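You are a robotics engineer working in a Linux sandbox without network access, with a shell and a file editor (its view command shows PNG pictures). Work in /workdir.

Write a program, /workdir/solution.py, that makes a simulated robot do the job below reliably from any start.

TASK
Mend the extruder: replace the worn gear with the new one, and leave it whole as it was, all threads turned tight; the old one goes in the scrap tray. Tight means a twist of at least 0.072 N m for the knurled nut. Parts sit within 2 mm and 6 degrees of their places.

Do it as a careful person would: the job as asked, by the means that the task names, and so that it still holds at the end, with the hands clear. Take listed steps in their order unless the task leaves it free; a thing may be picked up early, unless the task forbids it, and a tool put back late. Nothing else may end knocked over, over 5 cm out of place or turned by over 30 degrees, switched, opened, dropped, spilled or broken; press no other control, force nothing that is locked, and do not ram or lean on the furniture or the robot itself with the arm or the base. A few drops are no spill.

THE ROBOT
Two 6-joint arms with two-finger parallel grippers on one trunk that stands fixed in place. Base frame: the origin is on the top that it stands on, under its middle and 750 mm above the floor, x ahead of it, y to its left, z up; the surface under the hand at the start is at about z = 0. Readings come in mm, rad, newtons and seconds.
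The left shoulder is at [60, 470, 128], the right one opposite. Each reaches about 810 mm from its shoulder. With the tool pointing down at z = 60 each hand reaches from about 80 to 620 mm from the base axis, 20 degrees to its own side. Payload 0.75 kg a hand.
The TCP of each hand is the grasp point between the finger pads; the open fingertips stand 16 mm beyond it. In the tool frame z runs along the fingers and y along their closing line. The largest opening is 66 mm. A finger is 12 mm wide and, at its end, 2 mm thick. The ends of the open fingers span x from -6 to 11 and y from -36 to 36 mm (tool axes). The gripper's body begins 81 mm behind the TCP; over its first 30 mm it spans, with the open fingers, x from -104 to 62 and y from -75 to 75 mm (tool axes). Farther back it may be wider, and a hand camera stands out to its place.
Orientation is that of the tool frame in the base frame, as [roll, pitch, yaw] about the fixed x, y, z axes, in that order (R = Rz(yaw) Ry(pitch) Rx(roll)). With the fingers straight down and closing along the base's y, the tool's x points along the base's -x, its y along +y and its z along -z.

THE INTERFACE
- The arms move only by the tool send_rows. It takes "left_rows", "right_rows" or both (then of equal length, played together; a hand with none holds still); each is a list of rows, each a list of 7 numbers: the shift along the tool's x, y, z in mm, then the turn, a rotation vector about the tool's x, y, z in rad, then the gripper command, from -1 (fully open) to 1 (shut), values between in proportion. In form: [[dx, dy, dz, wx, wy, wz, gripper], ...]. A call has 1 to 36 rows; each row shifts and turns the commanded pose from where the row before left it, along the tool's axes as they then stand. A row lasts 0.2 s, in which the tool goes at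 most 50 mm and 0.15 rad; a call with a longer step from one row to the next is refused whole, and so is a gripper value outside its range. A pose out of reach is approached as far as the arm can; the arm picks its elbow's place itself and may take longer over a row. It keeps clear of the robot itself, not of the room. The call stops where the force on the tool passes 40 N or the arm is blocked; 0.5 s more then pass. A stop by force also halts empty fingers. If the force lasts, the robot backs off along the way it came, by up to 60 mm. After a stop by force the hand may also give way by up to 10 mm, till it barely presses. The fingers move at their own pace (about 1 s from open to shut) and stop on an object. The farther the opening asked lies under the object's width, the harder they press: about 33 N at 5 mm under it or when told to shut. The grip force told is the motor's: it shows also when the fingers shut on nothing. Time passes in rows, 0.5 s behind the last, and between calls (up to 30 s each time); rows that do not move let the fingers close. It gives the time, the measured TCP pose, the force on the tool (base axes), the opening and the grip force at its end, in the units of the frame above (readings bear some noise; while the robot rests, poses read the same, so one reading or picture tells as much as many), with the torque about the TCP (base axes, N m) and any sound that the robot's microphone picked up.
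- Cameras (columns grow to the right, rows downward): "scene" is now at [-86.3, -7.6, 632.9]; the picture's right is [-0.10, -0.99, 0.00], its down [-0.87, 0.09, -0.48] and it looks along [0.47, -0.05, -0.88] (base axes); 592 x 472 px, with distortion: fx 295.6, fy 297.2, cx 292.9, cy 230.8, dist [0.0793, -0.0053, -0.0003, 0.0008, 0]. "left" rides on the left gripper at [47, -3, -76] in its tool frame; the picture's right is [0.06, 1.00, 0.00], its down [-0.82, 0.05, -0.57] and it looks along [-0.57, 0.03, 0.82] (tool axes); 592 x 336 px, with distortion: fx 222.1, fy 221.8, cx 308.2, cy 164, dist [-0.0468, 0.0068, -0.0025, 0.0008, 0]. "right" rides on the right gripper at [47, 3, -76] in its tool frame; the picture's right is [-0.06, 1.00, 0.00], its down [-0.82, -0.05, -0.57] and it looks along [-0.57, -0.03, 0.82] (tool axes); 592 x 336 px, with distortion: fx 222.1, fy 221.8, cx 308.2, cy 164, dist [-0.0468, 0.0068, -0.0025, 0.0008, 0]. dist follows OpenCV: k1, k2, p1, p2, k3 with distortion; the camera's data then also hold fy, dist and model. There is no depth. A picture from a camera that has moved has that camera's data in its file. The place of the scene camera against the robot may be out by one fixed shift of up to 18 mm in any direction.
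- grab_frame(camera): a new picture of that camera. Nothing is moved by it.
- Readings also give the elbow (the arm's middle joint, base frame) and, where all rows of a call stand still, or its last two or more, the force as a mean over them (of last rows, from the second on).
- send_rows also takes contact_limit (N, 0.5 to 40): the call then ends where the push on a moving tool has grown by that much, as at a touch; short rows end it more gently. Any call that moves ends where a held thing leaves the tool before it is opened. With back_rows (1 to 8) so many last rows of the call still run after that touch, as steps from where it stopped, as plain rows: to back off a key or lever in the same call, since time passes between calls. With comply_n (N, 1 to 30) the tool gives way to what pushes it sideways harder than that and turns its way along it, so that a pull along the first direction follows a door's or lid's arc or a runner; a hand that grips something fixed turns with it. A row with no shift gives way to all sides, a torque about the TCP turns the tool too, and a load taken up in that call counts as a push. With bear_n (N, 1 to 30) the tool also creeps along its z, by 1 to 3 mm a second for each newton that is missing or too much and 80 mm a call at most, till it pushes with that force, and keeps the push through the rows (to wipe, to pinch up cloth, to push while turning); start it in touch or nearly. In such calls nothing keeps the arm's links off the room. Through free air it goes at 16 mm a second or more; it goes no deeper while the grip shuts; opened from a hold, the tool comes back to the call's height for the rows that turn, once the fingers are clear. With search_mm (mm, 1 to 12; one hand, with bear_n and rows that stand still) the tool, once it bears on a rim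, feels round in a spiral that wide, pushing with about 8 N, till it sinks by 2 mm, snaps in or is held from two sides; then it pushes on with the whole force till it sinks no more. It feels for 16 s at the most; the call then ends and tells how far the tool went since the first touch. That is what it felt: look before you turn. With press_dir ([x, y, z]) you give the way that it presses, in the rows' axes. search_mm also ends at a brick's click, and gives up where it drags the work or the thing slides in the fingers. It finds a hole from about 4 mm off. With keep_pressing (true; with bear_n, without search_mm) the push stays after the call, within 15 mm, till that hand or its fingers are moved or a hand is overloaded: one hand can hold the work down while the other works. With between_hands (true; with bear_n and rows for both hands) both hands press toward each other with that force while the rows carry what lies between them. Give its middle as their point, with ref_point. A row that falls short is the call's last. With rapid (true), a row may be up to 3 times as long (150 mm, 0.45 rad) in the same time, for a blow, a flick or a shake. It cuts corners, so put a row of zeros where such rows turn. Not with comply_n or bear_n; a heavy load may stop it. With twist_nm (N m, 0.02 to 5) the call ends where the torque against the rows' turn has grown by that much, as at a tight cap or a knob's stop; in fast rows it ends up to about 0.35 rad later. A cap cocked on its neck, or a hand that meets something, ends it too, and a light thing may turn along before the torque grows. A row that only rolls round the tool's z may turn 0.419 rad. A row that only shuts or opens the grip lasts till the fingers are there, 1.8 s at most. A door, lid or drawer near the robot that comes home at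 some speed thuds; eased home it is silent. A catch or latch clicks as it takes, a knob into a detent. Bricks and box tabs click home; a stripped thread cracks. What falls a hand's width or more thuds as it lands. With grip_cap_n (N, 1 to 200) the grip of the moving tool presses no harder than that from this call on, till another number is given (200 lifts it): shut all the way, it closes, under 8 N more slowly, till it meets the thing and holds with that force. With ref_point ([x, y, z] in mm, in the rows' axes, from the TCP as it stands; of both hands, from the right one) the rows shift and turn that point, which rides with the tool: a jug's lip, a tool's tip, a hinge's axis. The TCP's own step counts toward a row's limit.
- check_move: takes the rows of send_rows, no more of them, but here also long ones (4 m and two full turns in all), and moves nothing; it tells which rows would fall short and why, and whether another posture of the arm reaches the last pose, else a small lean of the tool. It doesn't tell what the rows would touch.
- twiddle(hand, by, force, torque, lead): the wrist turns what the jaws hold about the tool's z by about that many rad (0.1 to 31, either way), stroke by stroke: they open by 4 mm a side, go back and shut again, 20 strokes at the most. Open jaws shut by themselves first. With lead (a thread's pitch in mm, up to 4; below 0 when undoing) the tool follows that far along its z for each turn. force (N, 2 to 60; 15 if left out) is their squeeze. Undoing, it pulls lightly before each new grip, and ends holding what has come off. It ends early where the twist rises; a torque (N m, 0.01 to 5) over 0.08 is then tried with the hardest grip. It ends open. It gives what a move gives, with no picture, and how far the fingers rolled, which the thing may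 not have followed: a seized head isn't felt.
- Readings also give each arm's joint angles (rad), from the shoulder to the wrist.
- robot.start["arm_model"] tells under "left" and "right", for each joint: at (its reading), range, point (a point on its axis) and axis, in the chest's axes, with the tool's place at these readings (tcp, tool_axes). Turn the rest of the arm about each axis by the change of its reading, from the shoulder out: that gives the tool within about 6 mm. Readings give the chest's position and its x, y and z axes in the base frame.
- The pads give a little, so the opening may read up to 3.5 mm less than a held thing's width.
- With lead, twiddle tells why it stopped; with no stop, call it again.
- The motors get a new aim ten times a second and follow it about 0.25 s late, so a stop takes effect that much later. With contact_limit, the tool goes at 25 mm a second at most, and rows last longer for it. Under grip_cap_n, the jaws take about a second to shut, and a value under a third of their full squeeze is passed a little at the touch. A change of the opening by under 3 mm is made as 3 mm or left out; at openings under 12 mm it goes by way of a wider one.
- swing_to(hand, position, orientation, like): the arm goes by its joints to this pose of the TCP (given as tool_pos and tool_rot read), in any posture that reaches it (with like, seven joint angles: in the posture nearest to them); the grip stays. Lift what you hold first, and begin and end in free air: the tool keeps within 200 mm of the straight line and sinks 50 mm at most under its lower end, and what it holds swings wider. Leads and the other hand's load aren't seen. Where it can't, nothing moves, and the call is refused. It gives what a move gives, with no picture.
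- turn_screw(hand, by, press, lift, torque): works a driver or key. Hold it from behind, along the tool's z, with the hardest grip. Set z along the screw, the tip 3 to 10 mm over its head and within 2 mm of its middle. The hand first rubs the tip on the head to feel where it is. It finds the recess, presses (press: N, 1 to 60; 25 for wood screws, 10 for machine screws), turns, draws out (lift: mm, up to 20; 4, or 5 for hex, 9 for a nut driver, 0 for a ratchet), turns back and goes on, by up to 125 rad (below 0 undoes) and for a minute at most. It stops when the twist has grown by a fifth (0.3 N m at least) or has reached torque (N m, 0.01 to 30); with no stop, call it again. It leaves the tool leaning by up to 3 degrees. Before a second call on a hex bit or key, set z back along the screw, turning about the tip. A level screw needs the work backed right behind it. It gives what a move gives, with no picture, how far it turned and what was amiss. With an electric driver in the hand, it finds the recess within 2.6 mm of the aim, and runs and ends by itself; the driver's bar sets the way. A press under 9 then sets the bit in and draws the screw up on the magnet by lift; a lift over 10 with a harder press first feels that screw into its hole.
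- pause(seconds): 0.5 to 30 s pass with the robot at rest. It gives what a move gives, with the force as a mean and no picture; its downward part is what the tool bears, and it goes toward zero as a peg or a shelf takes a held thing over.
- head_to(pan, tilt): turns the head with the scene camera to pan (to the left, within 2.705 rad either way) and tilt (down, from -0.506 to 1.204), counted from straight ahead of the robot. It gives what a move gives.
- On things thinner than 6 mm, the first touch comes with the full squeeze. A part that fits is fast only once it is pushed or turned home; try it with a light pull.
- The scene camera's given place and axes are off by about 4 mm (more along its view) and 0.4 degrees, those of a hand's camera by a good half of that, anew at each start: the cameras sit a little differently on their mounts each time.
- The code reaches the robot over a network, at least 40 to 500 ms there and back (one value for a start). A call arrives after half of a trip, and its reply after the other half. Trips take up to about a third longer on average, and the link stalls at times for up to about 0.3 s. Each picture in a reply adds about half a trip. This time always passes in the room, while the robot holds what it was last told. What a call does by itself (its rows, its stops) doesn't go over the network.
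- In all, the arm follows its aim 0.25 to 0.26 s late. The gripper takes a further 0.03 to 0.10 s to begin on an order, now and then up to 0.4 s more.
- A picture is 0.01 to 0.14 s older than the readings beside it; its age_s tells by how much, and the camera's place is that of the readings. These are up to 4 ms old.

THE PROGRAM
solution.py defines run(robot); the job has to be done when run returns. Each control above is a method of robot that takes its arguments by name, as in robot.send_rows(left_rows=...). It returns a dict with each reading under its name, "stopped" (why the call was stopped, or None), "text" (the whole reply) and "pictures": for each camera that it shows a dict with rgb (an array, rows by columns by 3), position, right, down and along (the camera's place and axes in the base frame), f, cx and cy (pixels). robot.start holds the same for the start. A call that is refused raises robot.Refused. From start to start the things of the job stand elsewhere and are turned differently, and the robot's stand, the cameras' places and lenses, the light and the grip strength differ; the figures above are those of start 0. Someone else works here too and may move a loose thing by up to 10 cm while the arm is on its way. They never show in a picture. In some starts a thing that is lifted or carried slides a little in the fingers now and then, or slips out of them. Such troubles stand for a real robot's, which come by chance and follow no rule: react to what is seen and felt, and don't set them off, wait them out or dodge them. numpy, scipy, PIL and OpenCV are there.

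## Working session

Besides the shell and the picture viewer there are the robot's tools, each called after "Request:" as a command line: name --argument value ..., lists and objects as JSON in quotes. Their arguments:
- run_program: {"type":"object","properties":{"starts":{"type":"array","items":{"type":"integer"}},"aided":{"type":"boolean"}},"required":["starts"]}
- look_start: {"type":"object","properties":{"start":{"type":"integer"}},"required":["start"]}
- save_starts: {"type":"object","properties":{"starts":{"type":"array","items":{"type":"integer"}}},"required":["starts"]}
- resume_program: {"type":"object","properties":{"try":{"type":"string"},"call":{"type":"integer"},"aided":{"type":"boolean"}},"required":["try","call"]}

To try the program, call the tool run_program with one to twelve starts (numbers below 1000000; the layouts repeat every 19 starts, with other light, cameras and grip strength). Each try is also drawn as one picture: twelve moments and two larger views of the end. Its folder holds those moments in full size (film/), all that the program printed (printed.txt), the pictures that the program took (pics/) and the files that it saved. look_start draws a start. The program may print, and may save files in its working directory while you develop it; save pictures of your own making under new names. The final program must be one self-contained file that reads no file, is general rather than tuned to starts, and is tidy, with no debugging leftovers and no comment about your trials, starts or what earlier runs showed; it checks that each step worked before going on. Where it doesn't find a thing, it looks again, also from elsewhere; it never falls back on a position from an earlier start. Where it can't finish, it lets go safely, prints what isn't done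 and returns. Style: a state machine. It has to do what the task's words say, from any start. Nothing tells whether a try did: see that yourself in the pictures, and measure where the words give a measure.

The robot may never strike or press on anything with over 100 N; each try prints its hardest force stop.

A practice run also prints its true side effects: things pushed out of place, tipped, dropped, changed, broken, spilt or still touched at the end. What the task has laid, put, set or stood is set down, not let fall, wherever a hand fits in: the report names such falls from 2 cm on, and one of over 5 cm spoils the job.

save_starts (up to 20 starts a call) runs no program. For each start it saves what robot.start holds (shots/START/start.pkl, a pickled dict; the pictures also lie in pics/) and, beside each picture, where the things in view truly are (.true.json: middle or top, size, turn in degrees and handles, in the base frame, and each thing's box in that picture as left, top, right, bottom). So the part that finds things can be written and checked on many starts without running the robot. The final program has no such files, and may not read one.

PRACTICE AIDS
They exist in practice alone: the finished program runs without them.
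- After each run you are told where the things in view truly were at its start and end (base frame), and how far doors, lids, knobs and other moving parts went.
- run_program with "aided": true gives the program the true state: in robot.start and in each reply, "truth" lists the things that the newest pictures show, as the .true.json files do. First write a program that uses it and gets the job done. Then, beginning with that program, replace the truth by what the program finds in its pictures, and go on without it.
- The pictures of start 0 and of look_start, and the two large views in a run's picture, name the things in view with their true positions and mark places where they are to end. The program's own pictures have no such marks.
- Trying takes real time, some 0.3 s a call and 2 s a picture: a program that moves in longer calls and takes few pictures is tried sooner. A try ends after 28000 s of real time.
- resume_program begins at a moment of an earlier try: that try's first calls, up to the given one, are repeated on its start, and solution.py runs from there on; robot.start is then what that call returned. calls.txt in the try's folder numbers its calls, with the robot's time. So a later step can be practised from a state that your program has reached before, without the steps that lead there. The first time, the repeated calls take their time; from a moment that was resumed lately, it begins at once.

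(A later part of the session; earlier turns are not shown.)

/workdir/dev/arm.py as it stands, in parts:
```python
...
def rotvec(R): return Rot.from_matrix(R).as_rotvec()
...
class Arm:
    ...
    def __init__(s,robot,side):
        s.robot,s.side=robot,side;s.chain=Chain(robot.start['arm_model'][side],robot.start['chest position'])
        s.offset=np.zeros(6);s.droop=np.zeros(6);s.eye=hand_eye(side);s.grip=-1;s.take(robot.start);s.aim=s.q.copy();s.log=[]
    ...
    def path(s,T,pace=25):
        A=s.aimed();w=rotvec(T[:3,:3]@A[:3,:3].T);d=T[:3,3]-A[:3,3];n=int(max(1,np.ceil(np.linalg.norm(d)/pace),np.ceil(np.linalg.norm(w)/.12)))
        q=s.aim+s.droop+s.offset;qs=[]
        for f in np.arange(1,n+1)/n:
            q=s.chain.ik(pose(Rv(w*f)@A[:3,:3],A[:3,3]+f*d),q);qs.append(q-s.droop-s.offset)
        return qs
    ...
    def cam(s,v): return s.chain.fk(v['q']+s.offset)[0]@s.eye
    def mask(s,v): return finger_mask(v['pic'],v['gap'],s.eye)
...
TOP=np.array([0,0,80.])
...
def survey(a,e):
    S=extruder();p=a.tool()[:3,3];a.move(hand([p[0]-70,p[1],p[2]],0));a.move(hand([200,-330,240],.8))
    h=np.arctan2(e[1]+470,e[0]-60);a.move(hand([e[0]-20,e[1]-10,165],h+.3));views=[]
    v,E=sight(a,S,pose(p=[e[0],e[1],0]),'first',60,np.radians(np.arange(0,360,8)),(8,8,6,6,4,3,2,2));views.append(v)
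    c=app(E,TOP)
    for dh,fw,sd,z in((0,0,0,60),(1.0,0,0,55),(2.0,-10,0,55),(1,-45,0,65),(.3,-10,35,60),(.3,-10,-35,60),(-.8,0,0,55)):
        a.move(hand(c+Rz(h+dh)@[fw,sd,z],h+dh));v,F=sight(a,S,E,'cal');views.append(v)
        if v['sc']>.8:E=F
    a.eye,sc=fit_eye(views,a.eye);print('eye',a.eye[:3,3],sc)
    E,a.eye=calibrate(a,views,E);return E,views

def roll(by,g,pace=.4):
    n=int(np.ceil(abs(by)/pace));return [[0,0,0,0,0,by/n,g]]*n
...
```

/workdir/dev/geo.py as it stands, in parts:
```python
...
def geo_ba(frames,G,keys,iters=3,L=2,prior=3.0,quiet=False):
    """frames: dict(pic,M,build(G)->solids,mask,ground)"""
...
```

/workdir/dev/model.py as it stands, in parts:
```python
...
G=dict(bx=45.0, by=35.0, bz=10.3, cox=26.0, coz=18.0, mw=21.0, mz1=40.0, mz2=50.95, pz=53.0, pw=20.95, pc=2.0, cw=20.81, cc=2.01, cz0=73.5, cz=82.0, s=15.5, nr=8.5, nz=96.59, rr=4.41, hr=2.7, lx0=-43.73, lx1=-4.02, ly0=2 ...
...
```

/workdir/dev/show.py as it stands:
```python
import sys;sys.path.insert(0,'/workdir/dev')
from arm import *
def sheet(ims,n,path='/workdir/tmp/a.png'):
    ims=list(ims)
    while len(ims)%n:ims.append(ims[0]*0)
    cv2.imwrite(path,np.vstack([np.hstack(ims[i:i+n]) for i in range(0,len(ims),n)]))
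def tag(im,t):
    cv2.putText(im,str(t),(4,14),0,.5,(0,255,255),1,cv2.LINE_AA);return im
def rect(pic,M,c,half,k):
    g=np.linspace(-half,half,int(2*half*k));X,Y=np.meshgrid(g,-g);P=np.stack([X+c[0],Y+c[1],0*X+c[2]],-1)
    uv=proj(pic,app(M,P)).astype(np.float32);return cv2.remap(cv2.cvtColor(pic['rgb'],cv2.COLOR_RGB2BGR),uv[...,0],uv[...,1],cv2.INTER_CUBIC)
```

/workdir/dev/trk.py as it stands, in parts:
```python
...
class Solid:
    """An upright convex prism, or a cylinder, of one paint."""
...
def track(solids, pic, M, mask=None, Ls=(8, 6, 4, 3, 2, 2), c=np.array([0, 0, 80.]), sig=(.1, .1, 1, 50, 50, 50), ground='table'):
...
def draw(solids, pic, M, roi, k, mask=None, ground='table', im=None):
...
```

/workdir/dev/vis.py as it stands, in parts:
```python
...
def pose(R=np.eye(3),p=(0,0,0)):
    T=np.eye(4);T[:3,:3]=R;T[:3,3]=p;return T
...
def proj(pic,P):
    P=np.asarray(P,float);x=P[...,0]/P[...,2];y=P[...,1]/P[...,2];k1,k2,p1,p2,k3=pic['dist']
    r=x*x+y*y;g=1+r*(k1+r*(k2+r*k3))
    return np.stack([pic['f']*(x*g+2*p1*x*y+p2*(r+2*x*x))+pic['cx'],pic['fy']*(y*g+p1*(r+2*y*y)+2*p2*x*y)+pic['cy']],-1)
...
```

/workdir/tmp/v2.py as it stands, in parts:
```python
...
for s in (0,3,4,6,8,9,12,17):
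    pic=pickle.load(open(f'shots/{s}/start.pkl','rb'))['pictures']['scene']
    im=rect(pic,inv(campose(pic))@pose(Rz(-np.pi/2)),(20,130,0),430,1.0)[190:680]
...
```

View /workdir/tmp/a.png

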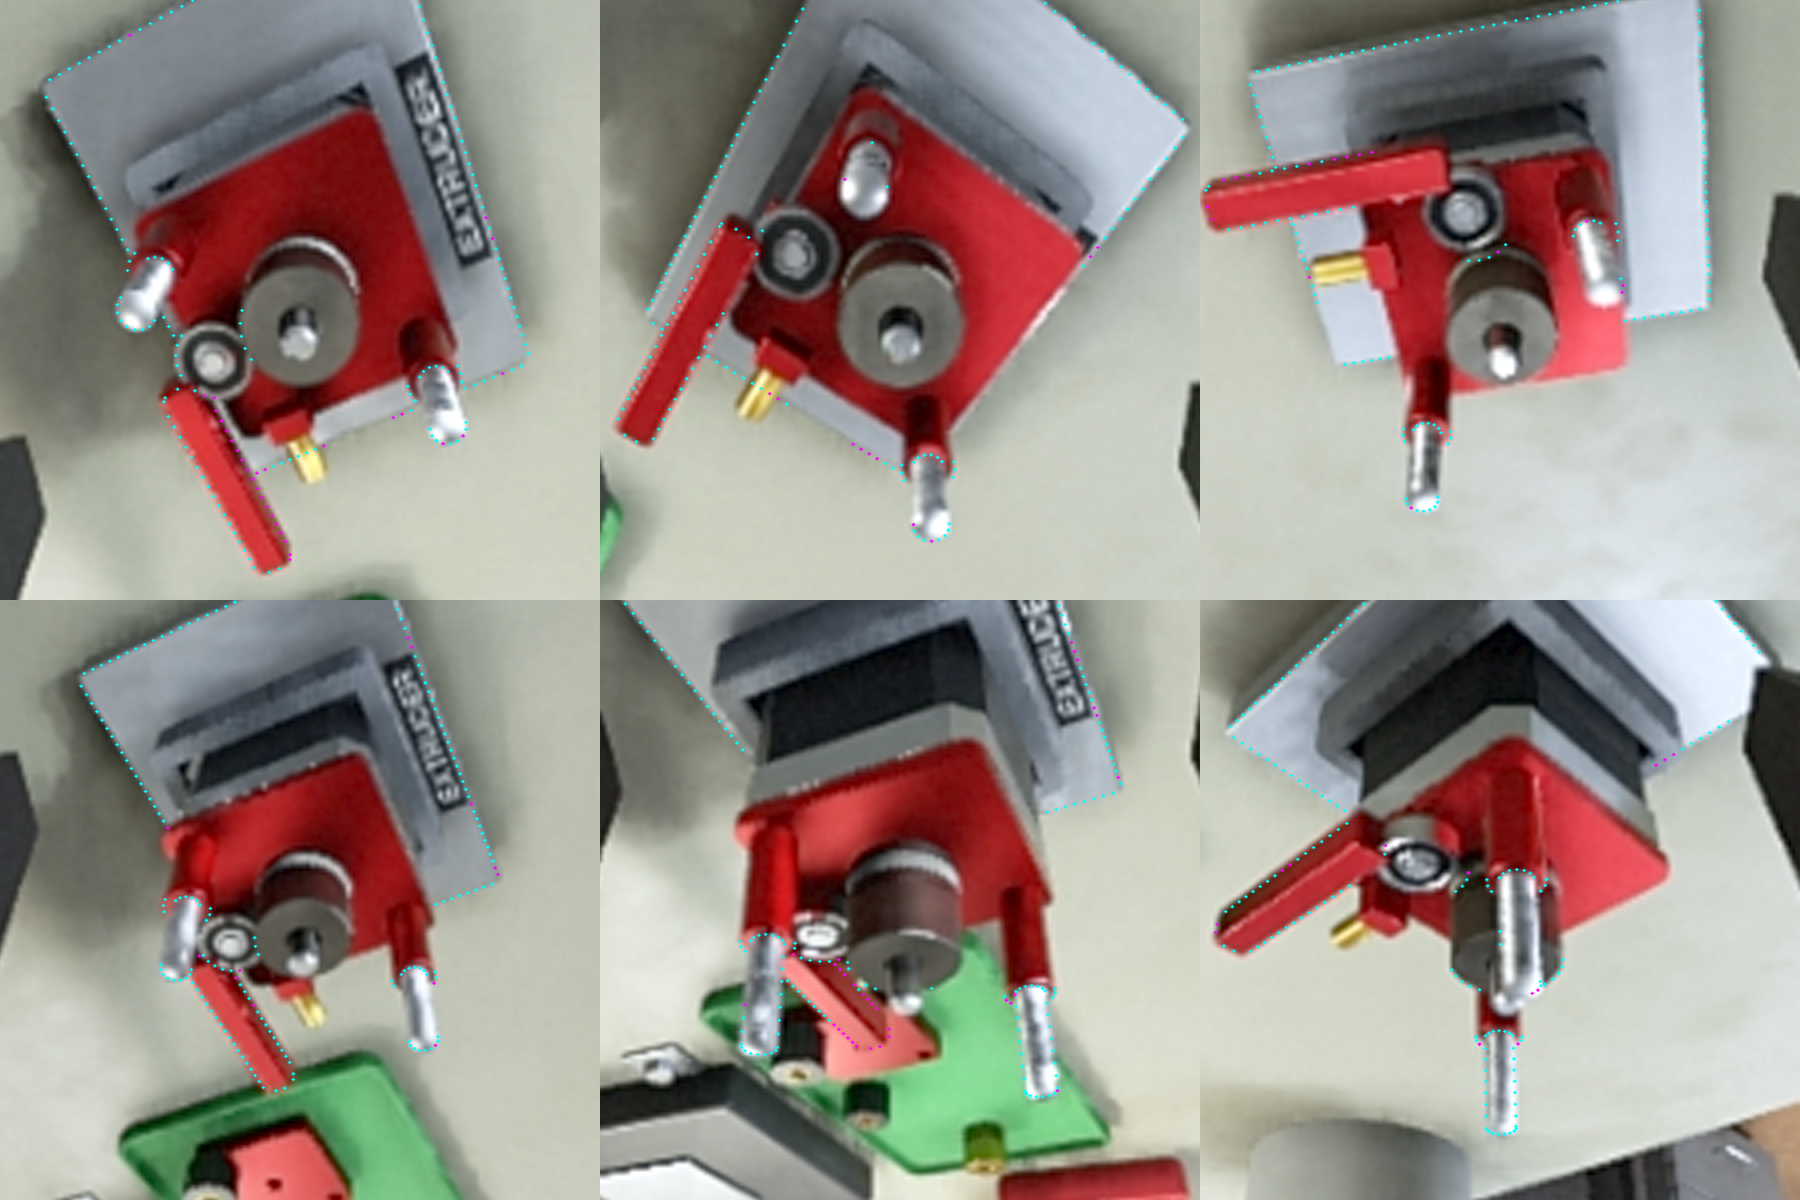

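```bash
cd /workdir; export OMP_NUM_THREADS=1; cat > tmp/v.py <<'E'
import sys;sys.path.insert(0,'/workdir/dev')
from show import *
from geo import *
D=pickle.load(open('runs/009_start0/log.pkl','rb'));L=D['log'];a=D['arm']
G2=dict(G);G2.update(gr=8.9,gz=72,gz0=54,ix=-2.,iy=16.2,ir=6.5,iz=62.,poz=73.,stz=90.,shr=2.5,shz=80.,pz=53.,por=4.,dz=3.,lx0=-43,lx1=-5.6,pw=21,pc=2)
def build(G):
    g=type('g',(),G)
    S=[Solid('plate',0,g.bz,box(-g.bx,g.bx,-g.by,g.by),weight=.5,name='plate',wall='shade'),
      Solid('plate',g.bz,g.coz,box(-g.cox,g.cox,-g.cox,g.cox,1.5),weight=0,name='collar'),
      Solid('plate',g.coz,g.pz-g.dz,box(-g.mw,g.mw,-g.mw,g.mw,4),weight=0,name='motor'),
      Solid('red',g.pz-g.dz,g.pz,box(-g.pw,g.pw,-g.pw,g.pw,g.pc),name='deck'),
      Solid('red',g.lz0,g.lz1,box(g.lx0,g.lx1,g.ly0,g.ly1),weight=.5,name='lever')]
    for k in(1,-1):
        S+=[Solid('red',g.pz,g.poz,disc=(k*g.s,k*g.s,g.por)),Solid('steel',g.poz,g.stz,disc=(k*g.s,k*g.s,g.str))]
    S+=[Solid('grey',g.gz0,g.gz,disc=(0,0,g.gr),wall='any'),Solid('any',g.gz,g.shz,disc=(0,0,3.5),weight=0),Solid('steel',g.pz+3,g.iz,disc=(g.ix,g.iy,g.ir),weight=.5),Solid('any',g.pz,62,box(-33,-15,3,13),weight=0)]
    return S
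F=[dict(pic=v['pic'],M=inv(a.cam(v))@v['E'],build=build,mask=a.mask(v)) for v in L if v['tag']=='open']
for f in F:f['M'],_=track(build(G2),f['pic'],f['M'],f['mask'],(6,4,3))
keys=['gr','gz','ix','iy','ir','iz','poz','stz','str','por','pz','pw','pc','lz1','lz0','lx0','lx1','ly0','ly1','dz','s']
geo_ba(F,G2,keys,1,3);geo_ba(F,G2,keys,4,2)
print([round(f['sc'],2) for f in F])
for f,v in zip(F,[v for v in L if v['tag']=='open']):
    D_=inv(v['E'])@a.cam(v)@f['M'];print(app(D_,TOP)-TOP,np.degrees(rotvec(D_[:3,:3])))
ims=[]
for f in [F[k] for k in(0,1,3)]:
    x,y=np.int32(proj(f['pic'],app(f['M'],[0,0,60])))-75;ims.append(draw(build(G2),f['pic'],f['M'],np.array([x,y,150,150]),4,f['mask']))
# new gear
G3=dict(r=9.,h=18.,b=3.,zt=6.)
def gear(G):
    return [Solid('brass',0,G['h'],disc=(0,0,G['r']),wall='dark'),Solid('hole',G['h']-.1,G['h']+.05,disc=(0,0,G['b']))]
F=[dict(pic=v['pic'],M=inv(a.cam(v))@pose(p=[247,3.4,4]),build=gear,mask=a.mask(v),c=np.array([0,0,18.]),sig=(.005,.005,.01,5,5,5)) for v in L if v['tag']=='new']
geo_ba(F,G3,['h','b'],4,2)
for f,v in zip(F,[v for v in L if v['tag']=='new']):
    print(f['sc'],(a.cam(v)@f['M'])[:3,3]);x,y=np.int32(proj(f['pic'],app(f['M'],[0,0,10])))-30;ims.append(draw(gear(G3),f['pic'],f['M'],np.array([x,y,60,60]),10,f['mask']))
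sheet(ims[:3]+ims[4:7],3)
E
python3 tmp/v.py
```

```text
gr=8.91, gz=71.94(~0.1), ix=-2.47, iy=16.66, ir=6.39, iz=61.31(~0.2), poz=73.12(~0.1), stz=90.15(~0.1), str=2.46, por=4.11, pz=53.28(~0.1), pw=20.90, pc=1.85, lz1=61.60(~0.1), lz0=55.84(~0.2), lx0=-43.13(~0.1), lx1=-5.85(~0.1), ly0=21.98, ly1=28.10, dz=2.87(~0.1), s=15.50 | med 0.275 11 11
gr=8.90, gz=71.94(~0.1), ix=-2.83, iy=16.98, ir=6.44, iz=60.82(~0.2), poz=73.29(~0.1), stz=90.07(~0.1), str=2.49, por=4.07, pz=53.37(~0.1), pw=20.84, pc=1.75, lz1=61.47(~0.1), lz0=55.17(~0.2), lx0=-43.13(~0.1), lx1=-6.09(~0.2), ly0=21.96, ly1=28.21, dz=2.74(~0.1), s=15.48 | med 0.211 11 11
[0.85, 0.88, 0.9, 0.9, 0.9, 0.91, 0.83, 0.87, 0.91, 0.87, 0.92]
[0.65 0.03 0.92] [-0.27  0.02 -0.25]
[0.65 0.57 1.12] [-0.31  0.03 -0.26]
[0.72 0.09 0.39] [-0.38 -0.24 -0.2 ]
[0.61 0.17 0.48] [-0.61  0.05 -0.36]
[0.35 0.17 0.67] [-0.22  0.11 -0.11]
[ 0.19  0.89 -0.53] [-0.02 -0.01 -0.12]
[ 0.54  0.24 -0.97] [ 0.12  0.82 -0.03]
[-0.32  0.65 -1.07] [-0.   -0.22 -0.27]
[0.45 0.04 0.09] [-0.55  0.3  -0.44]
[0.93 0.19 0.05] [-1.19  0.57 -0.44]
[0.61 0.23 0.19] [-0.6   0.18 -0.36]
h=17.02(~0.2), b=2.60 | med 0.132 5 5
1.0 [247.57   4.64   0.62]
0.9850746268656716 [247.4    5.23   2.04]
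0.9850746268656716 [247.2    5.06   2.62]
0.971830985915493 [247.5    5.82   2.34]
0.9714285714285714 [246.65   5.4    2.6 ]
```

View /workdir/tmp/a.png

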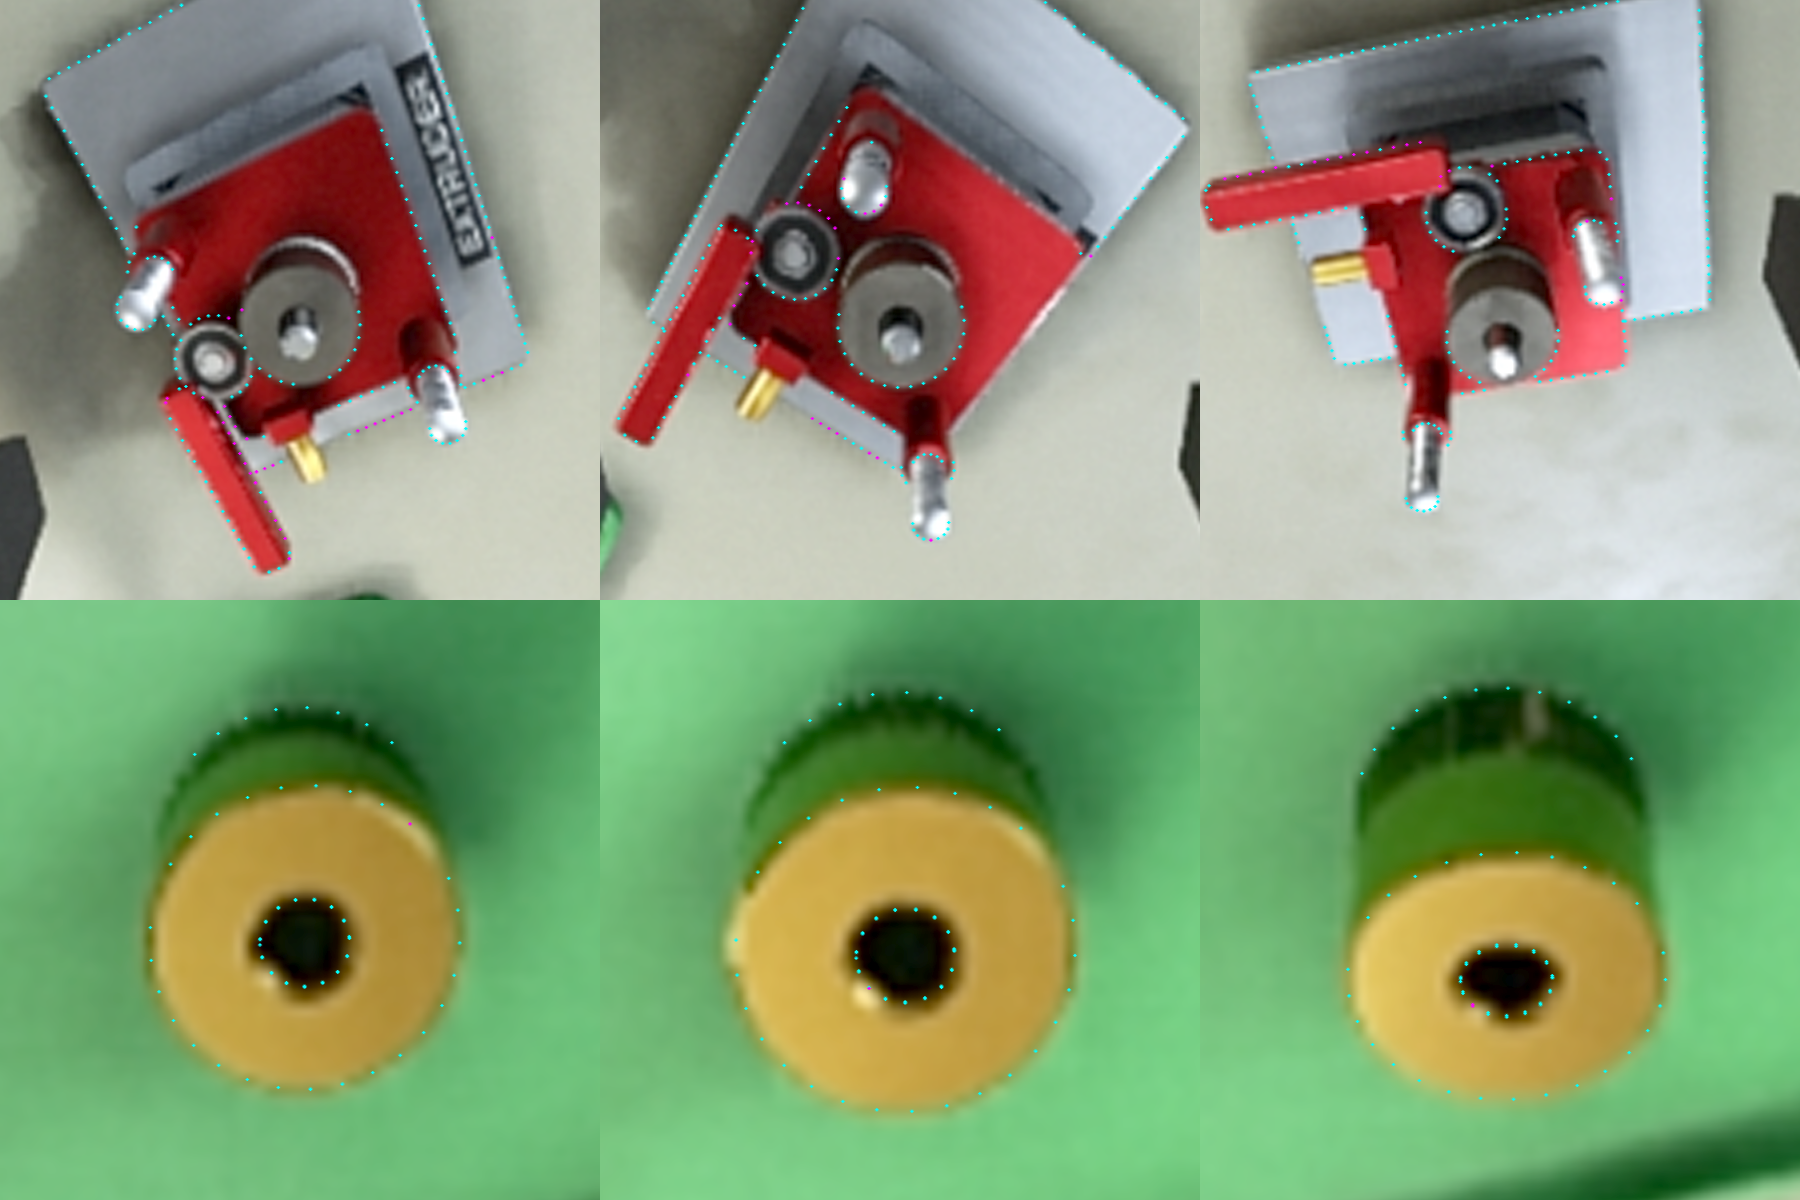

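```bash
mkdir -p /workdir/src; cd /workdir/src; cat > a_head.py <<'E'
"""Mends the extruder: the worn gear is swapped for the new one and goes in the scrap tray.

The job is a state machine (class Job). Each state looks, acts, checks the outcome and names
the next state. Things are found by fitting small solid models to the edges in a picture.
Lengths are in mm, angles in rad, and a pose is a 4 x 4 matrix in the base frame.
"""
import cv2
import numpy as np
from scipy.optimize import least_squares
from scipy.spatial.transform import Rotation


class Trouble(Exception):
    """A step did not work out; the state that it belongs to may be tried again."""


class Slipped(Trouble):
    """The part has left the fingers."""


# ---------------------------------------------------------------- poses

def turn(vector):
    return Rotation.from_rotvec(vector).as_matrix()


def rotvec(R):
    return Rotation.from_matrix(R).as_rotvec()


def pose(R=np.eye(3), p=(0, 0, 0)):
    T = np.eye(4)
    T[:3, :3], T[:3, 3] = R, p
    return T


def upright(p, yaw=0.0):
    return pose(turn([0, 0, yaw]), p)


def shift(x=0.0, y=0.0, z=0.0):
    return pose(p=(x, y, z))


def inv(T):
    return pose(T[:3, :3].T, -T[:3, :3].T @ T[:3, 3])


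def app(T, points):
    return np.asarray(points) @ T[:3, :3].T + T[:3, 3]


def yaw_of(T):
    return np.arctan2(-T[0, 1], T[1, 1])


def wrap(angle):
    return (angle + np.pi) % (2 * np.pi) - np.pi


def unit(vectors):
    return vectors / np.maximum(np.linalg.norm(vectors, axis=-1, keepdims=True), 1e-9)


def apart(a, b):
    """Distance of two points on the bench."""
    return float(np.hypot(a[0] - b[0], a[1] - b[1]))


def nudged(T, x, centre):
    """T turned by x[:3] about its own point centre, and shifted by x[3:] along its own axes."""
    R = turn(x[:3])
    return T @ pose(R, x[3:] + centre - R @ centre)


def robust_fit(residuals, x, weights, spread, reach):
    """Gauss-Newton steps on six pose numbers; spread is their prior, reach the search range in px."""
    for _ in range(3):
        r = residuals(x)
        J = np.array([(residuals(x + d) - r) / d.sum() for d in np.diag([1e-4] * 3 + [1e-2] * 3)]).T
        w = weights / (1 + (5 * r / reach) ** 2) / (reach / 3) ** 2
        x = x - np.linalg.solve(J.T @ (w[:, None] * J) + np.diag(spread ** -2.0), J.T @ (w * r) + x / spread ** 2)
    return x


E
cat > b_shapes.py <<'E'
# ---------------------------------------------------------------- shapes

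class Solid:
    """An upright convex prism or cylinder. Paint 'any' hides things, but gives no edges itself."""

    def __init__(self, paint, z0, z1, outline=None, disc=None, wall=None, weight=1.0):
        self.paint, self.wall, self.weight = paint, wall or paint, weight
        self.z0, self.z1, self.disc = z0, z1, disc
        if disc is not None:
            a = np.arange(20) * np.pi / 10
            outline = np.array(disc[:2]) + 1.006 * disc[2] * np.c_[np.cos(a), np.sin(a)]
        self.outline = np.array(outline, float)
        along = unit(np.roll(self.outline, -1, 0) - self.outline)
        out = np.c_[along[:, 1], -along[:, 0]]
        walls = np.c_[out, np.zeros(len(out)), -(out * self.outline).sum(1)]
        self.planes = np.vstack([walls, [0, 0, 1, -z1], [0, 0, -1, z0]])
        self.corners = np.vstack([np.c_[self.outline, np.full(len(out), z)] for z in (z0, z1)])

    def edges(self, eye):
        """Points on the edges as seen from eye, and the edges' directions there."""
        points, directions, lines = [], [], []
        if self.disc is None:
            uprights = self.outline
            for a, b in zip(self.outline, np.roll(self.outline, -1, 0)):
                lines += [(np.r_[a, z], np.r_[b, z]) for z in (self.z0, self.z1)]
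        else:
            middle, radius = np.array(self.disc[:2], float), self.disc[2]
            a = np.linspace(0, 2 * np.pi, int(10 + 3 * radius), endpoint=False)
            for z in (self.z0, self.z1):
                points.append(np.c_[middle + radius * np.c_[np.cos(a), np.sin(a)], z + 0 * a])
                directions.append(np.c_[-np.sin(a), np.cos(a), 0 * a])
            d = eye[:2] - middle
            a = np.arctan2(d[1], d[0]) + np.array([1, -1]) * np.arccos(radius / max(np.hypot(*d), radius))
            uprights = middle + radius * np.c_[np.cos(a), np.sin(a)]
        lines += [(np.r_[u, self.z0], np.r_[u, self.z1]) for u in uprights]
        for a, b in lines:
            n = max(1, int(np.linalg.norm(b - a) / 2.2))
            points.append(np.linspace(a, b, n + 2)[1:-1])
            directions.append(np.tile(unit(b - a), (n, 1)))
        return np.vstack(points), np.vstack(directions)


def box(x0, x1, y0, y1, cut=0.0):
    if not cut:
        return [[x0, y0], [x1, y0], [x1, y1], [x0, y1]]
    return [[x0 + cut, y0], [x1 - cut, y0], [x1, y0 + cut], [x1, y1 - cut],
            [x1 - cut, y1], [x0 + cut, y1], [x0, y1 - cut], [x0, y0 + cut]]


def square(half, cut):
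    return box(-half, half, -half, half, cut)


# The extruder's frame stands on the bench under the shaft, x along the foot's long side.
STUDS = (np.array([15.5, 15.5]), np.array([-15.5, -15.5]))
STUD_TIP = 91.0
SHAFT_TIP = 81.0
GEAR_SEAT = 54.0
COVER_SEAT = 73.2
NUT_SEAT = 82.2
THREAD_LENGTH = 4.5
THREAD_PITCH = 0.8
TRAY_FLOOR = 4.0


def spot_on(paint, z, x, y, radius):
    return Solid(paint, z - 0.1, z + 0.05, disc=(x, y, radius))


def nut_shape(x=0.0, y=0.0, z=0.0):
    return [Solid('dark', z, z + 14.3, disc=(x, y, 8.5)), spot_on('brass', z + 14.3, x, y, 4.4)]


def new_gear_shape(x=0.0, y=0.0, z=0.0):
    return [Solid('brass', z + 0.5, z + 18, disc=(x, y, 8.87), wall='sheen'), spot_on('hole', z + 18, x, y, 2.7)]


def worn_gear_shape(x=0.0, y=0.0, z=0.0):
    return [Solid('grey', z + 0.5, z + 18, disc=(x, y, 8.87))]


def cover_shape(x=0.0, y=0.0, z=0.0):
    plate = Solid('red', z + 0.3, z + 8.8, np.array(square(20.8, 2)) + [x, y])
    return [plate] + [spot_on('hole', z + 8.8, x + u, y + v, 2.7) for u, v in ((0, 0), *STUDS)]


def body_shape():
    """The extruder without the parts that come off."""
    solids = [Solid('steel', 0, 10.3, box(-45, 45, -35, 35), wall='shade', weight=0.5),
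              Solid('steel', 10.3, 18, square(26, 1.5), weight=0),
              Solid('steel', 18, 50.5, square(21, 4), weight=0),
              Solid('red', 50.5, 53.3, square(20.9, 1.8)),
              Solid('red', 55.8, 61.5, box(-43.2, -5.8, 22, 28.1), weight=0.5),
              Solid('bright', 56, 61, disc=(-3, 17, 6.45), weight=0.5),
              Solid('any', 53.3, 62, box(-33, -15, 3, 13), weight=0),
              Solid('any', 53.3, SHAFT_TIP, disc=(0, 0, 3.2), weight=0)]
    for x, y in STUDS:
        solids += [Solid('red', 53.3, COVER_SEAT, disc=(x, y, 4.05)),
                   Solid('bright', COVER_SEAT, STUD_TIP - 1, disc=(x, y, 2.5), weight=0.5)]
    return solids


SCRAP_SHAPE = [Solid('red', 0, 20, box(-50, 50, -45, 45, 3))]


def first_hits(solids, eye, rays):
    """For the rays eye + t * ray: the face met first (2k: top of solid k, 2k + 1: its wall, -1: none), and t."""
    face, depth = np.full(len(rays), -1), np.full(len(rays), np.inf)
    for k, solid in enumerate(solids):
        slope = rays @ solid.planes[:, :3].T
        slope[np.abs(slope) < 1e-9] = 1e-9
        t = -(solid.planes[:, :3] @ eye + solid.planes[:, 3]) / slope
        entries = np.where(slope < 0, t, 0)
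        enter, leave = entries.max(1), np.where(slope > 0, t, np.inf).min(1)
        hit = (enter < leave) & (enter < depth)
        face[hit], depth[hit] = 2 * k + (entries[hit, -2] < enter[hit]), enter[hit]
    return face, depth


E
cat > c_view.py <<'E'
# ---------------------------------------------------------------- pictures

# The direction in RGB along which a paint stands out; where two meet, the later one counts.
TINTS = {'grey': unit(np.array([-1.0, -1, -1])), 'dark': unit(np.array([-1.0, -1, -1])),
         'brass': unit(np.array([0.8, 0.3, -1])), 'red': unit(np.array([1, -0.5, -0.5]))}

# How far a fit may stray from its guess: turns about x, y, z, then shifts.
FREE = np.array([0.1, 0.1, 1, 50, 50, 50])
LEVEL = np.array([0.002, 0.002, 1, 50, 50, 0.5])
STANDING = np.array([0.002, 0.002, 1, 50, 50, 1.5])


def ramp(values, low, high):
    return np.clip((values - low) / (high - low), 0, 1).astype(np.float32)


class View:
    """A picture and the pose of its camera."""

    def __init__(self, picture, camera):
        self.picture, self.camera = picture, camera
        self.rgb = picture['rgb'].astype(np.float32)
        self.size = np.array(self.rgb.shape[1::-1])
        self.hidden = np.zeros(self.rgb.shape[:2], np.uint8)
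        r, g, b = self.rgb.transpose(2, 0, 1)
        value = self.rgb.max(2)
        red = ramp((r - np.maximum(g, b)) / (r + 25), 0.25, 0.4)
        dark = ramp(value / np.percentile(value, 75), 0.7, 0.5) * (1 - red)
        brass = ramp((g - b) / (g + 25), 0.27, 0.4) * ramp(r / (g + 1), 0.85, 1) * (1 - red)
        green = ramp((g - np.maximum(r, b)) / (g + 25), 0.1, 0.2)
        self.like = {'red': red, 'dark': dark, 'grey': dark, 'brass': brass, 'green': green}

    def project(self, points, T=np.eye(4)):
        """Pixels of points that are given in the frame T."""
        pic, P = self.picture, app(inv(self.camera) @ T, points)
        x, y = (np.clip(P[..., k] / np.maximum(P[..., 2], 1), -2.5, 2.5) for k in (0, 1))
        k1, k2, p1, p2, k3 = pic['dist']
        r = x * x + y * y
        gain = 1 + r * (k1 + r * (k2 + r * k3))
        return np.stack([pic['f'] * (x * gain + 2 * p1 * x * y + p2 * (r + 2 * x * x)) + pic['cx'],
                         pic['fy'] * (y * gain + p1 * (r + 2 * y * y) + 2 * p2 * x * y) + pic['cy']], -1)

    def point_at(self, pixel, z):
        """The point at height z that shows at this pixel."""
        pic = self.picture
        K = np.array([[pic['f'], 0, pic['cx']], [0, pic['fy'], pic['cy']], [0, 0, 1]])
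        flat = cv2.undistortPoints(np.array([[pixel]], float), K, np.array(pic['dist'], float)).ravel()
        ray = self.camera[:3, :3] @ np.r_[flat, 1]
        return self.camera[:3, 3] + ray * (z - self.camera[2, 3]) / ray[2]

    def sample(self, image, pixels):
        pixels = pixels.astype(np.float32)
        return cv2.remap(image, pixels[..., 0], pixels[..., 1], cv2.INTER_LINEAR)

    def fill(self, image, points, T, value):
        hull = cv2.convexHull(np.int32(self.project(points, T) * 8))
        cv2.fillConvexPoly(image, hull, value, cv2.LINE_8, 3)

    def hide(self, points, T):
        """Leaves out of all fits what lies behind the hull of these points."""
        self.fill(self.hidden, points, T, 1)

    def borders(self, solids, T):
        """The model's visible borders between two paints: points, pixels, normals, tints and weights."""
        eye = app(inv(T), self.camera[:3, 3])
        edges = [solid.edges(eye) for solid in solids]
        owner = np.concatenate([[k] * len(points) for k, (points, _) in enumerate(edges)])
        P, along = (np.vstack(column) for column in zip(*edges))
        rays, pixels = P - eye, self.project(P, T)
        distance, across = np.linalg.norm(rays, axis=1), np.cross(along, rays)
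        weights = np.array([solid.weight for solid in solids])[owner]
        column, row = np.clip(pixels, 0, self.size - 1).astype(int).T
        keep = ((pixels > 4) & (pixels < self.size - 5)).all(1) & (self.hidden[row, column] == 0)
        keep &= (weights > 0) & (np.linalg.norm(across, axis=1) > 0.15 * distance)
        P, along, rays, pixels, distance, across, weights, owner = (
            a[keep] for a in (P, along, rays, pixels, distance, unit(across), weights, owner))
        paints = np.array([paint for solid in solids for paint in (solid.paint, solid.wall)] + ['ground'])
        keep, own, sides = np.ones(len(P), bool), np.zeros(len(P), bool), []
        for sign in (1, -1):
            near, t = first_hits(solids, eye, rays + sign * 0.15 * across)
            far, _ = first_hits(solids, eye, rays + sign * across * (1.5 * distance / self.picture['f'])[:, None])
            keep &= ((t - 1) * distance > -1) & ((paints[near] == paints[far]) | (paints[near] == 'shade'))
            own |= near // 2 == owner
            sides.append(paints[near])
        sides = np.array(sides)
        keep &= own & (sides[0] != sides[1]) & (sides != 'any').all(0) & ~np.isin(sides, ['shade', 'ground']).all(0)
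        tints = np.zeros((len(P), 3))
        for paint, tint in TINTS.items():
            tints[sides[0] == paint], tints[sides[1] == paint] = tint, -tint
        normals = unit(self.project(P + 0.1 * along, T) - pixels)[:, ::-1] * [1, -1]
        normals *= np.sign(((self.project(P + 0.1 * across, T) - pixels) * normals).sum(1))[:, None]
        return P[keep], pixels[keep], normals[keep], tints[keep], weights[keep]

    def edges_near(self, pixels, normals, tints, reach):
        """The best edge along each normal within reach px, and its strength from 0 to 1."""
        s = np.arange(-reach - 1, reach + 1.01, 0.5)
        profile = 0
        for aside in (-0.8, 0, 0.8):
            at = (pixels + aside * normals[:, ::-1] * [-1, 1])[:, None] + s[:, None] * normals[:, None]
            at = at.astype(np.float32)
            profile += cv2.remap(self.rgb, at[..., 0], at[..., 1], cv2.INTER_CUBIC, borderMode=cv2.BORDER_REPLICATE) / 3
        change = profile[:, 2:] - profile[:, :-2]
        slope = np.where(tints.any(1)[:, None], (change * tints[:, None]).sum(2), np.linalg.norm(change, axis=2))
        before, here, after, s = slope[:, :-2], slope[:, 1:-1], slope[:, 2:], s[2:-2]
        peak = (here >= after) & (here > before) & (here > 4)
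        merit = peak * np.sqrt(np.clip(here, 0, 80)) * np.exp(-0.5 * (s / (0.8 * reach)) ** 2)
        best, found = (np.arange(len(pixels)), merit.argmax(1)), merit.max(1) > 0
        bend = np.minimum(before[best] - 2 * here[best] + after[best], -1e-6)
        offset = np.where(found, s[best[1]] + 0.25 * (before[best] - after[best]) / bend, 0)
        return pixels + offset[:, None] * normals, found * np.sqrt(np.clip(here[best] / 25, 0, 1))

    def fit(self, solids, guess, spread, reaches=(6, 4, 3, 2, 2)):
        """The pose near guess at which the model lies on the picture's edges, and the share of it that does."""
        centre, x, T = np.array([0, 0, max(solid.z1 for solid in solids) - 10]), np.zeros(6), guess
        for reach in reaches:
            P, pixels, normals, tints, weights = self.borders(solids, T)
            if len(P) < 12:
                return guess, 0.0
            seen, strength = self.edges_near(pixels, normals, tints, reach)

            def residuals(x):
                return ((self.project(P, nudged(guess, x, centre)) - seen) * normals).sum(1)

            x = robust_fit(residuals, x, strength * weights, spread, reach)
            T = nudged(guess, x, centre)
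        return T, float(weights[(strength > 0) & (np.abs(residuals(x)) < 0.8)].sum() / weights.sum())

    def match(self, solids, guess, radius, count=1):
        """The places within radius of guess where the model's colours show best: (merit, pose) each."""
        paints = sorted({solid.paint for solid in solids} & set(self.like))
        labels = np.zeros(self.rgb.shape[:2], np.uint8)
        for solid in sorted(solids, key=lambda solid: solid.z1):
            self.fill(labels, solid.corners, guess, paints.index(solid.paint) + 1 if solid.paint in paints else 0)
        if not labels.any():
            return []
        top = app(guess, [0, 0, max(solid.z1 for solid in solids if solid.paint in paints)])
        scale = self.picture['f'] / np.linalg.norm(top - self.camera[:3, 3])
        reach, rim = int(radius * scale) + 2, np.ones((2 * int(4 * scale) + 3,) * 2, np.uint8)
        x, y, w, h = cv2.boundingRect(cv2.dilate(labels, rim))
        merit, total = np.zeros((2 * reach + 1,) * 2, np.float32), 0
        for k, paint in enumerate(paints):
            inside = np.uint8(labels[y:y + h, x:x + w] == k + 1)
            around = cv2.dilate(inside, rim) - inside
            if inside.any() and around.any():
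                stencil = np.float32(inside / inside.sum() - around / around.sum())
                seen = np.pad(self.like[paint] * (1 - self.hidden), reach)[y:y + h + 2 * reach, x:x + w + 2 * reach]
                weight = np.sqrt(inside.sum()) * (0.5 if paint == 'dark' else 1)
                merit += weight * cv2.matchTemplate(seen, stencil, cv2.TM_CCORR)
                total += weight
        places = []
        for _ in range(count):
            _, best, _, at = cv2.minMaxLoc(merit / max(total, 1))
            there = self.point_at(self.project(top) + at - reach, top[2])
            places.append((best, pose(p=there - top) @ guess))
            cv2.circle(merit, at, len(rim), 0, -1)
        return places

    def find(self, solids, guesses, radius, spread, tries=4):
        """The best fit of the model within radius of any of the guesses: pose and share."""
        count = -(-tries // len(guesses)) if radius > 25 else 1
        places = sorted((place for guess in guesses for place in self.match(solids, guess, radius, count)),
                        key=lambda place: -place[0])
        best = guesses[0], 0.0
        for merit, T in places[:tries]:
            if merit > 0.2:
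                for _, closer in self.match(solids, T, 8):
                    best = max(best, self.fit(solids, closer, spread), key=lambda fit: fit[1])
        return best


E
cat > /workdir/dev/build.sh <<'E'
cd /workdir/src; cat [a-z]_*.py > ../dev/job.py
E
sh /workdir/dev/build.sh; cd /workdir; export OMP_NUM_THREADS=1; cat > dev/dbg.py <<'E'
import sys,pickle,json,glob;sys.path.insert(0,'/workdir/dev')
from job import *
np.set_printoptions(precision=2,suppress=True,linewidth=200)
def zoom(pic,x,y,w,h,k,gam=0.7):
    im=cv2.cvtColor(pic['rgb'],cv2.COLOR_RGB2BGR)
    im=cv2.warpAffine(im,np.array([[k,0,-x*k],[0,k,-y*k]],float),(int(w*k),int(h*k)),flags=cv2.INTER_CUBIC)
    return (255*(im/255.)**gam).astype(np.uint8)
def sheet(ims,n,path='/workdir/tmp/a.png'):
    ims=list(ims)
    while len(ims)%n:ims.append(ims[0]*0)
    cv2.imwrite(path,np.vstack([np.hstack(ims[i:i+n]) for i in range(0,len(ims),n)]))
def tag(im,t):
    cv2.putText(im,str(t),(4,14),0,.5,(0,255,255),1,cv2.LINE_AA);return im
def draw(v,solids,T,size=150,k=3,label=''):
    c=v.project([0,0,max(s.z1 for s in solids)*.7],T);o=np.int32(c-size/2);im=zoom(v.picture,*o,size,size,k)
    P,uv,nv,ti,w=v.borders(solids,T)
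    if len(P):
        q,s=v.edges_near(uv,nv,ti,2)
        for u,z,ww in zip(uv,q,s):
            cv2.circle(im,tuple(np.int32((u-o)*k*16)),16,(255,255,0) if ww>0 and np.linalg.norm(u-z)<.8 else (255,0,255),-1,cv2.LINE_AA,4)
    return tag(im,label)
def campose(pic): return pose(Rotation.from_matrix(np.array([pic['right'],pic['down'],pic['along']]).T).as_matrix(),pic['position'])
def truth(s):
    T={}
    for f in sorted(glob.glob(f'/workdir/shots/{s}/pics/*.true.json')):
        J=json.load(open(f));J=J if isinstance(J,list) else J.get('things',J)
        for t in J:T.setdefault(t['name'],t)
    return T
E
cat > tmp/v.py <<'E'
import sys;sys.path.insert(0,'/workdir/dev')
from dbg import *
import time
S=body_shape()+cover_shape(z=COVER_SEAT)+nut_shape(*STUDS[0],NUT_SEAT)+nut_shape(*STUDS[1],NUT_SEAT)
ims=[]
for s in range(19):
    pic=pickle.load(open(f'shots/{s}/start.pkl','rb'))['pictures']['scene'];v=View(pic,campose(pic));T=truth(s);t0=time.time()
    e=np.array(T['extruder']['centre'])*[1,1,0]
    E,sc=v.find(S,[upright(e,a) for a in np.radians(np.arange(0,360,10))],40,LEVEL)
    c=np.array(T['scrap']['top'])*[1,1,0];C,sc2=v.find(SCRAP_SHAPE,[upright(c,a) for a in np.radians(np.arange(0,180,10))],40,LEVEL)
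    g=np.array(T['new gear']['centre'])-[0,0,9];m=v.match(new_gear_shape(),upright(g),100,2)
    print(s,E[:2,3]-e[:2],round(np.degrees(wrap(yaw_of(E)-np.radians(T['extruder']['yaw']))),1),round(sc,2),'|',C[:2,3]-c[:2],round((np.degrees(yaw_of(C))-T['scrap']['yaw']+90)%180-90,1),round(sc2,2),'|',m[0][1][:2,3]-g[:2],round(m[0][0],2),round(m[1][0],2),round(time.time()-t0,1))
E
python3 tmp/v.py
```

```text
0 [13.28 -1.8 ] 0.1 0.91 | [14.49  7.38] 0.6 0.99 | [21.37  3.27] 0.14 0.1 0.9
1 [-0.91 -7.54] -0.2 0.88 | [ 0.5 -3. ] 0.6 0.93 | [ 5.94 -4.34] 0.44 0.16 0.8
2 [ -1.68 -11.87] 0.3 0.9 | [-3.35 -8.26] -0.7 0.99 | [ 3.18 -7.57] 0.38 0.1 0.8
3 [-6.96 -2.48] -1.1 0.81 | [-7.86 13.33] -0.8 0.99 | [-2.83 10.38] 0.39 0.1 0.7
4 [ 4.17 11.24] 0.7 0.95 | [ 4.77 20.54] 0.3 0.89 | [12.53 17.56] 0.37 0.2 0.8
5 [ -0.88 -12.56] 0.1 0.84 | [ -0.35 -11.99] 0.8 0.9 | [ 6.16 -8.96] 0.32 0.06 0.8
6 [-9.51  3.96] -0.3 0.91 | [-3.42 14.57] 0.5 1.0 | [2.28 9.72] 0.19 0.05 0.8
7 [18.99  3.68] 0.1 0.96 | [23.79  7.9 ] -0.1 0.98 | [30.13  5.22] 0.32 0.13 0.8
8 [ 10.72 -10.44] 0.2 0.86 | [10.23  1.65] 0.7 0.97 | [21.42 -2.66] 0.14 0.09 0.8
9 [12.36  3.02] 0.5 0.97 | [13.16  7.5 ] 0.3 0.97 | [21.59  5.96] 0.41 0.22 0.8
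10 [20.23 -6.76] 0.6 0.82 | [20.92  5.35] 0.4 0.99 | [26.4   0.79] 0.49 0.09 0.8
11 [ 2.42 -4.44] -1.1 0.84 | [3.92 3.46] -0.0 0.97 | [10.2   1.47] 0.4 0.09 0.8
12 [20.77  5.76] -0.4 0.75 | [20.72 10.32] -0.1 0.98 | [30.46  8.5 ] 0.34 0.16 0.8
13 [17.16 -3.18] 0.1 0.93 | [23.5   5.93] 0.3 0.99 | [29.29  2.4 ] 0.3 0.12 0.8
14 [14.3  -3.64] -0.4 0.88 | [20.69  9.93] -1.0 0.99 | [17.86  2.68] 0.56 0.23 0.8
15 [-3.78  3.93] -1.1 0.83 | [-4.54  9.18] 0.4 0.98 | [3.27 6.61] 0.24 0.1 0.7
16 [12.83 -8.52] -0.1 0.86 | [13.38  0.74] -0.3 1.0 | [19.05 -2.19] 0.1 0.07 0.7
17 [  9.78 -14.15] 0.2 0.87 | [11.48 -5.76] 0.3 0.98 | [19.58 -7.77] 0.36 0.15 0.7
18 [ 6.39 -9.7 ] 0.2 0.92 | [ 5.87 -2.57] 0.8 0.95 | [ 4.46 -4.74] 0.46 0.26 0.8
```

```bash
cd /workdir; export OMP_NUM_THREADS=1; cat > tmp/v.py <<'E'
import sys;sys.path.insert(0,'/workdir/dev')
from dbg import *
ims=[]
for s in range(19):
    pic=pickle.load(open(f'shots/{s}/start.pkl','rb'))['pictures']['scene'];v=View(pic,campose(pic));T=truth(s)
    X,Y=np.mgrid[0:160:10,-330:330:10];b=np.median(v.sample(v.rgb,v.project(np.stack([X,Y,0*X],-1))).reshape(-1,3),0)
    g=np.array(T['new gear']['centre'])-[0,0,9];m=v.match(new_gear_shape(),upright(g),40,1)[0][1]
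    a=np.arange(12)*np.pi/6;ring=v.sample(v.rgb,v.project(np.stack([6*np.cos(a),6*np.sin(a),18+0*a],-1)[None],m))[0]
    tray=np.median(v.sample(v.rgb,v.project(np.stack([25*np.cos(a),25*np.sin(a),0*a],-1)[None],m))[0],0)
    k=b.mean()/b
    print(s,b.round(),'gear',(np.median(ring,0)*k).round(),'tray',(tray*k).round())
import pickle
sys.path.insert(0,'/workdir/dev');import arm
for f in ['runs/005_start0/log.pkl','runs/005_start1/log.pkl','runs/005_start2/log.pkl','runs/005_start5/log.pkl']:
    D=pickle.load(open(f,'rb'));print(type(D),len(D), (D[0].keys() if isinstance(D,list) else D.keys()))
E
python3 tmp/v.py
```

```text
0 [152. 151. 127.] gear [111. 146.  95.] tray [ 73. 142.  89.]
1 [158. 151. 126.] gear [133. 156.  93.] tray [ 66. 139.  89.]
2 [155. 153. 123.] gear [114. 134.  75.] tray [ 64. 133.  86.]
3 [146. 139. 108.] gear [110. 142.  84.] tray [ 59. 134.  92.]
4 [150. 149. 116.] gear [ 89. 135.  80.] tray [ 60. 127.  82.]
5 [194. 186. 152.] gear [151. 180. 111.] tray [ 75. 154.  98.]
6 [149. 140. 112.] gear [116. 154. 109.] tray [ 64. 135.  94.]
7 [143. 150. 119.] gear [ 90. 134.  80.] tray [ 55. 122.  81.]
8 [142. 139. 112.] gear [ 80. 136.  92.] tray [ 69. 136.  93.]
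9 [131. 126. 101.] gear [ 84. 117.  70.] tray [ 57. 120.  77.]
10 [144. 132. 102.] gear [129. 135.  74.] tray [ 54. 114.  73.]
11 [161. 141. 112.] gear [121. 165. 106.] tray [ 64. 132.  86.]
12 [141. 133. 107.] gear [ 75. 124.  75.] tray [ 55. 118.  70.]
13 [177. 170. 134.] gear [121. 166. 116.] tray [ 69. 139.  91.]
14 [171. 154. 119.] gear [203. 215. 147.] tray [ 68. 141.  90.]
15 [154. 158. 134.] gear [118. 165. 104.] tray [ 68. 138.  91.]
16 [167. 163. 138.] gear [125. 159. 100.] tray [ 73. 146.  97.]
17 [183. 177. 149.] gear [114. 167. 104.] tray [ 80. 159. 106.]
18 [160. 159. 129.] gear [238. 238. 157.] tray [ 68. 141.  90.]
<class 'dict'> 3 dict_keys(['log', 'model', 'T'])
<class 'dict'> 3 dict_keys(['log', 'model', 'T'])
<class 'dict'> 3 dict_keys(['log', 'model', 'T'])
<class 'dict'> 3 dict_keys(['log', 'model', 'T'])
```

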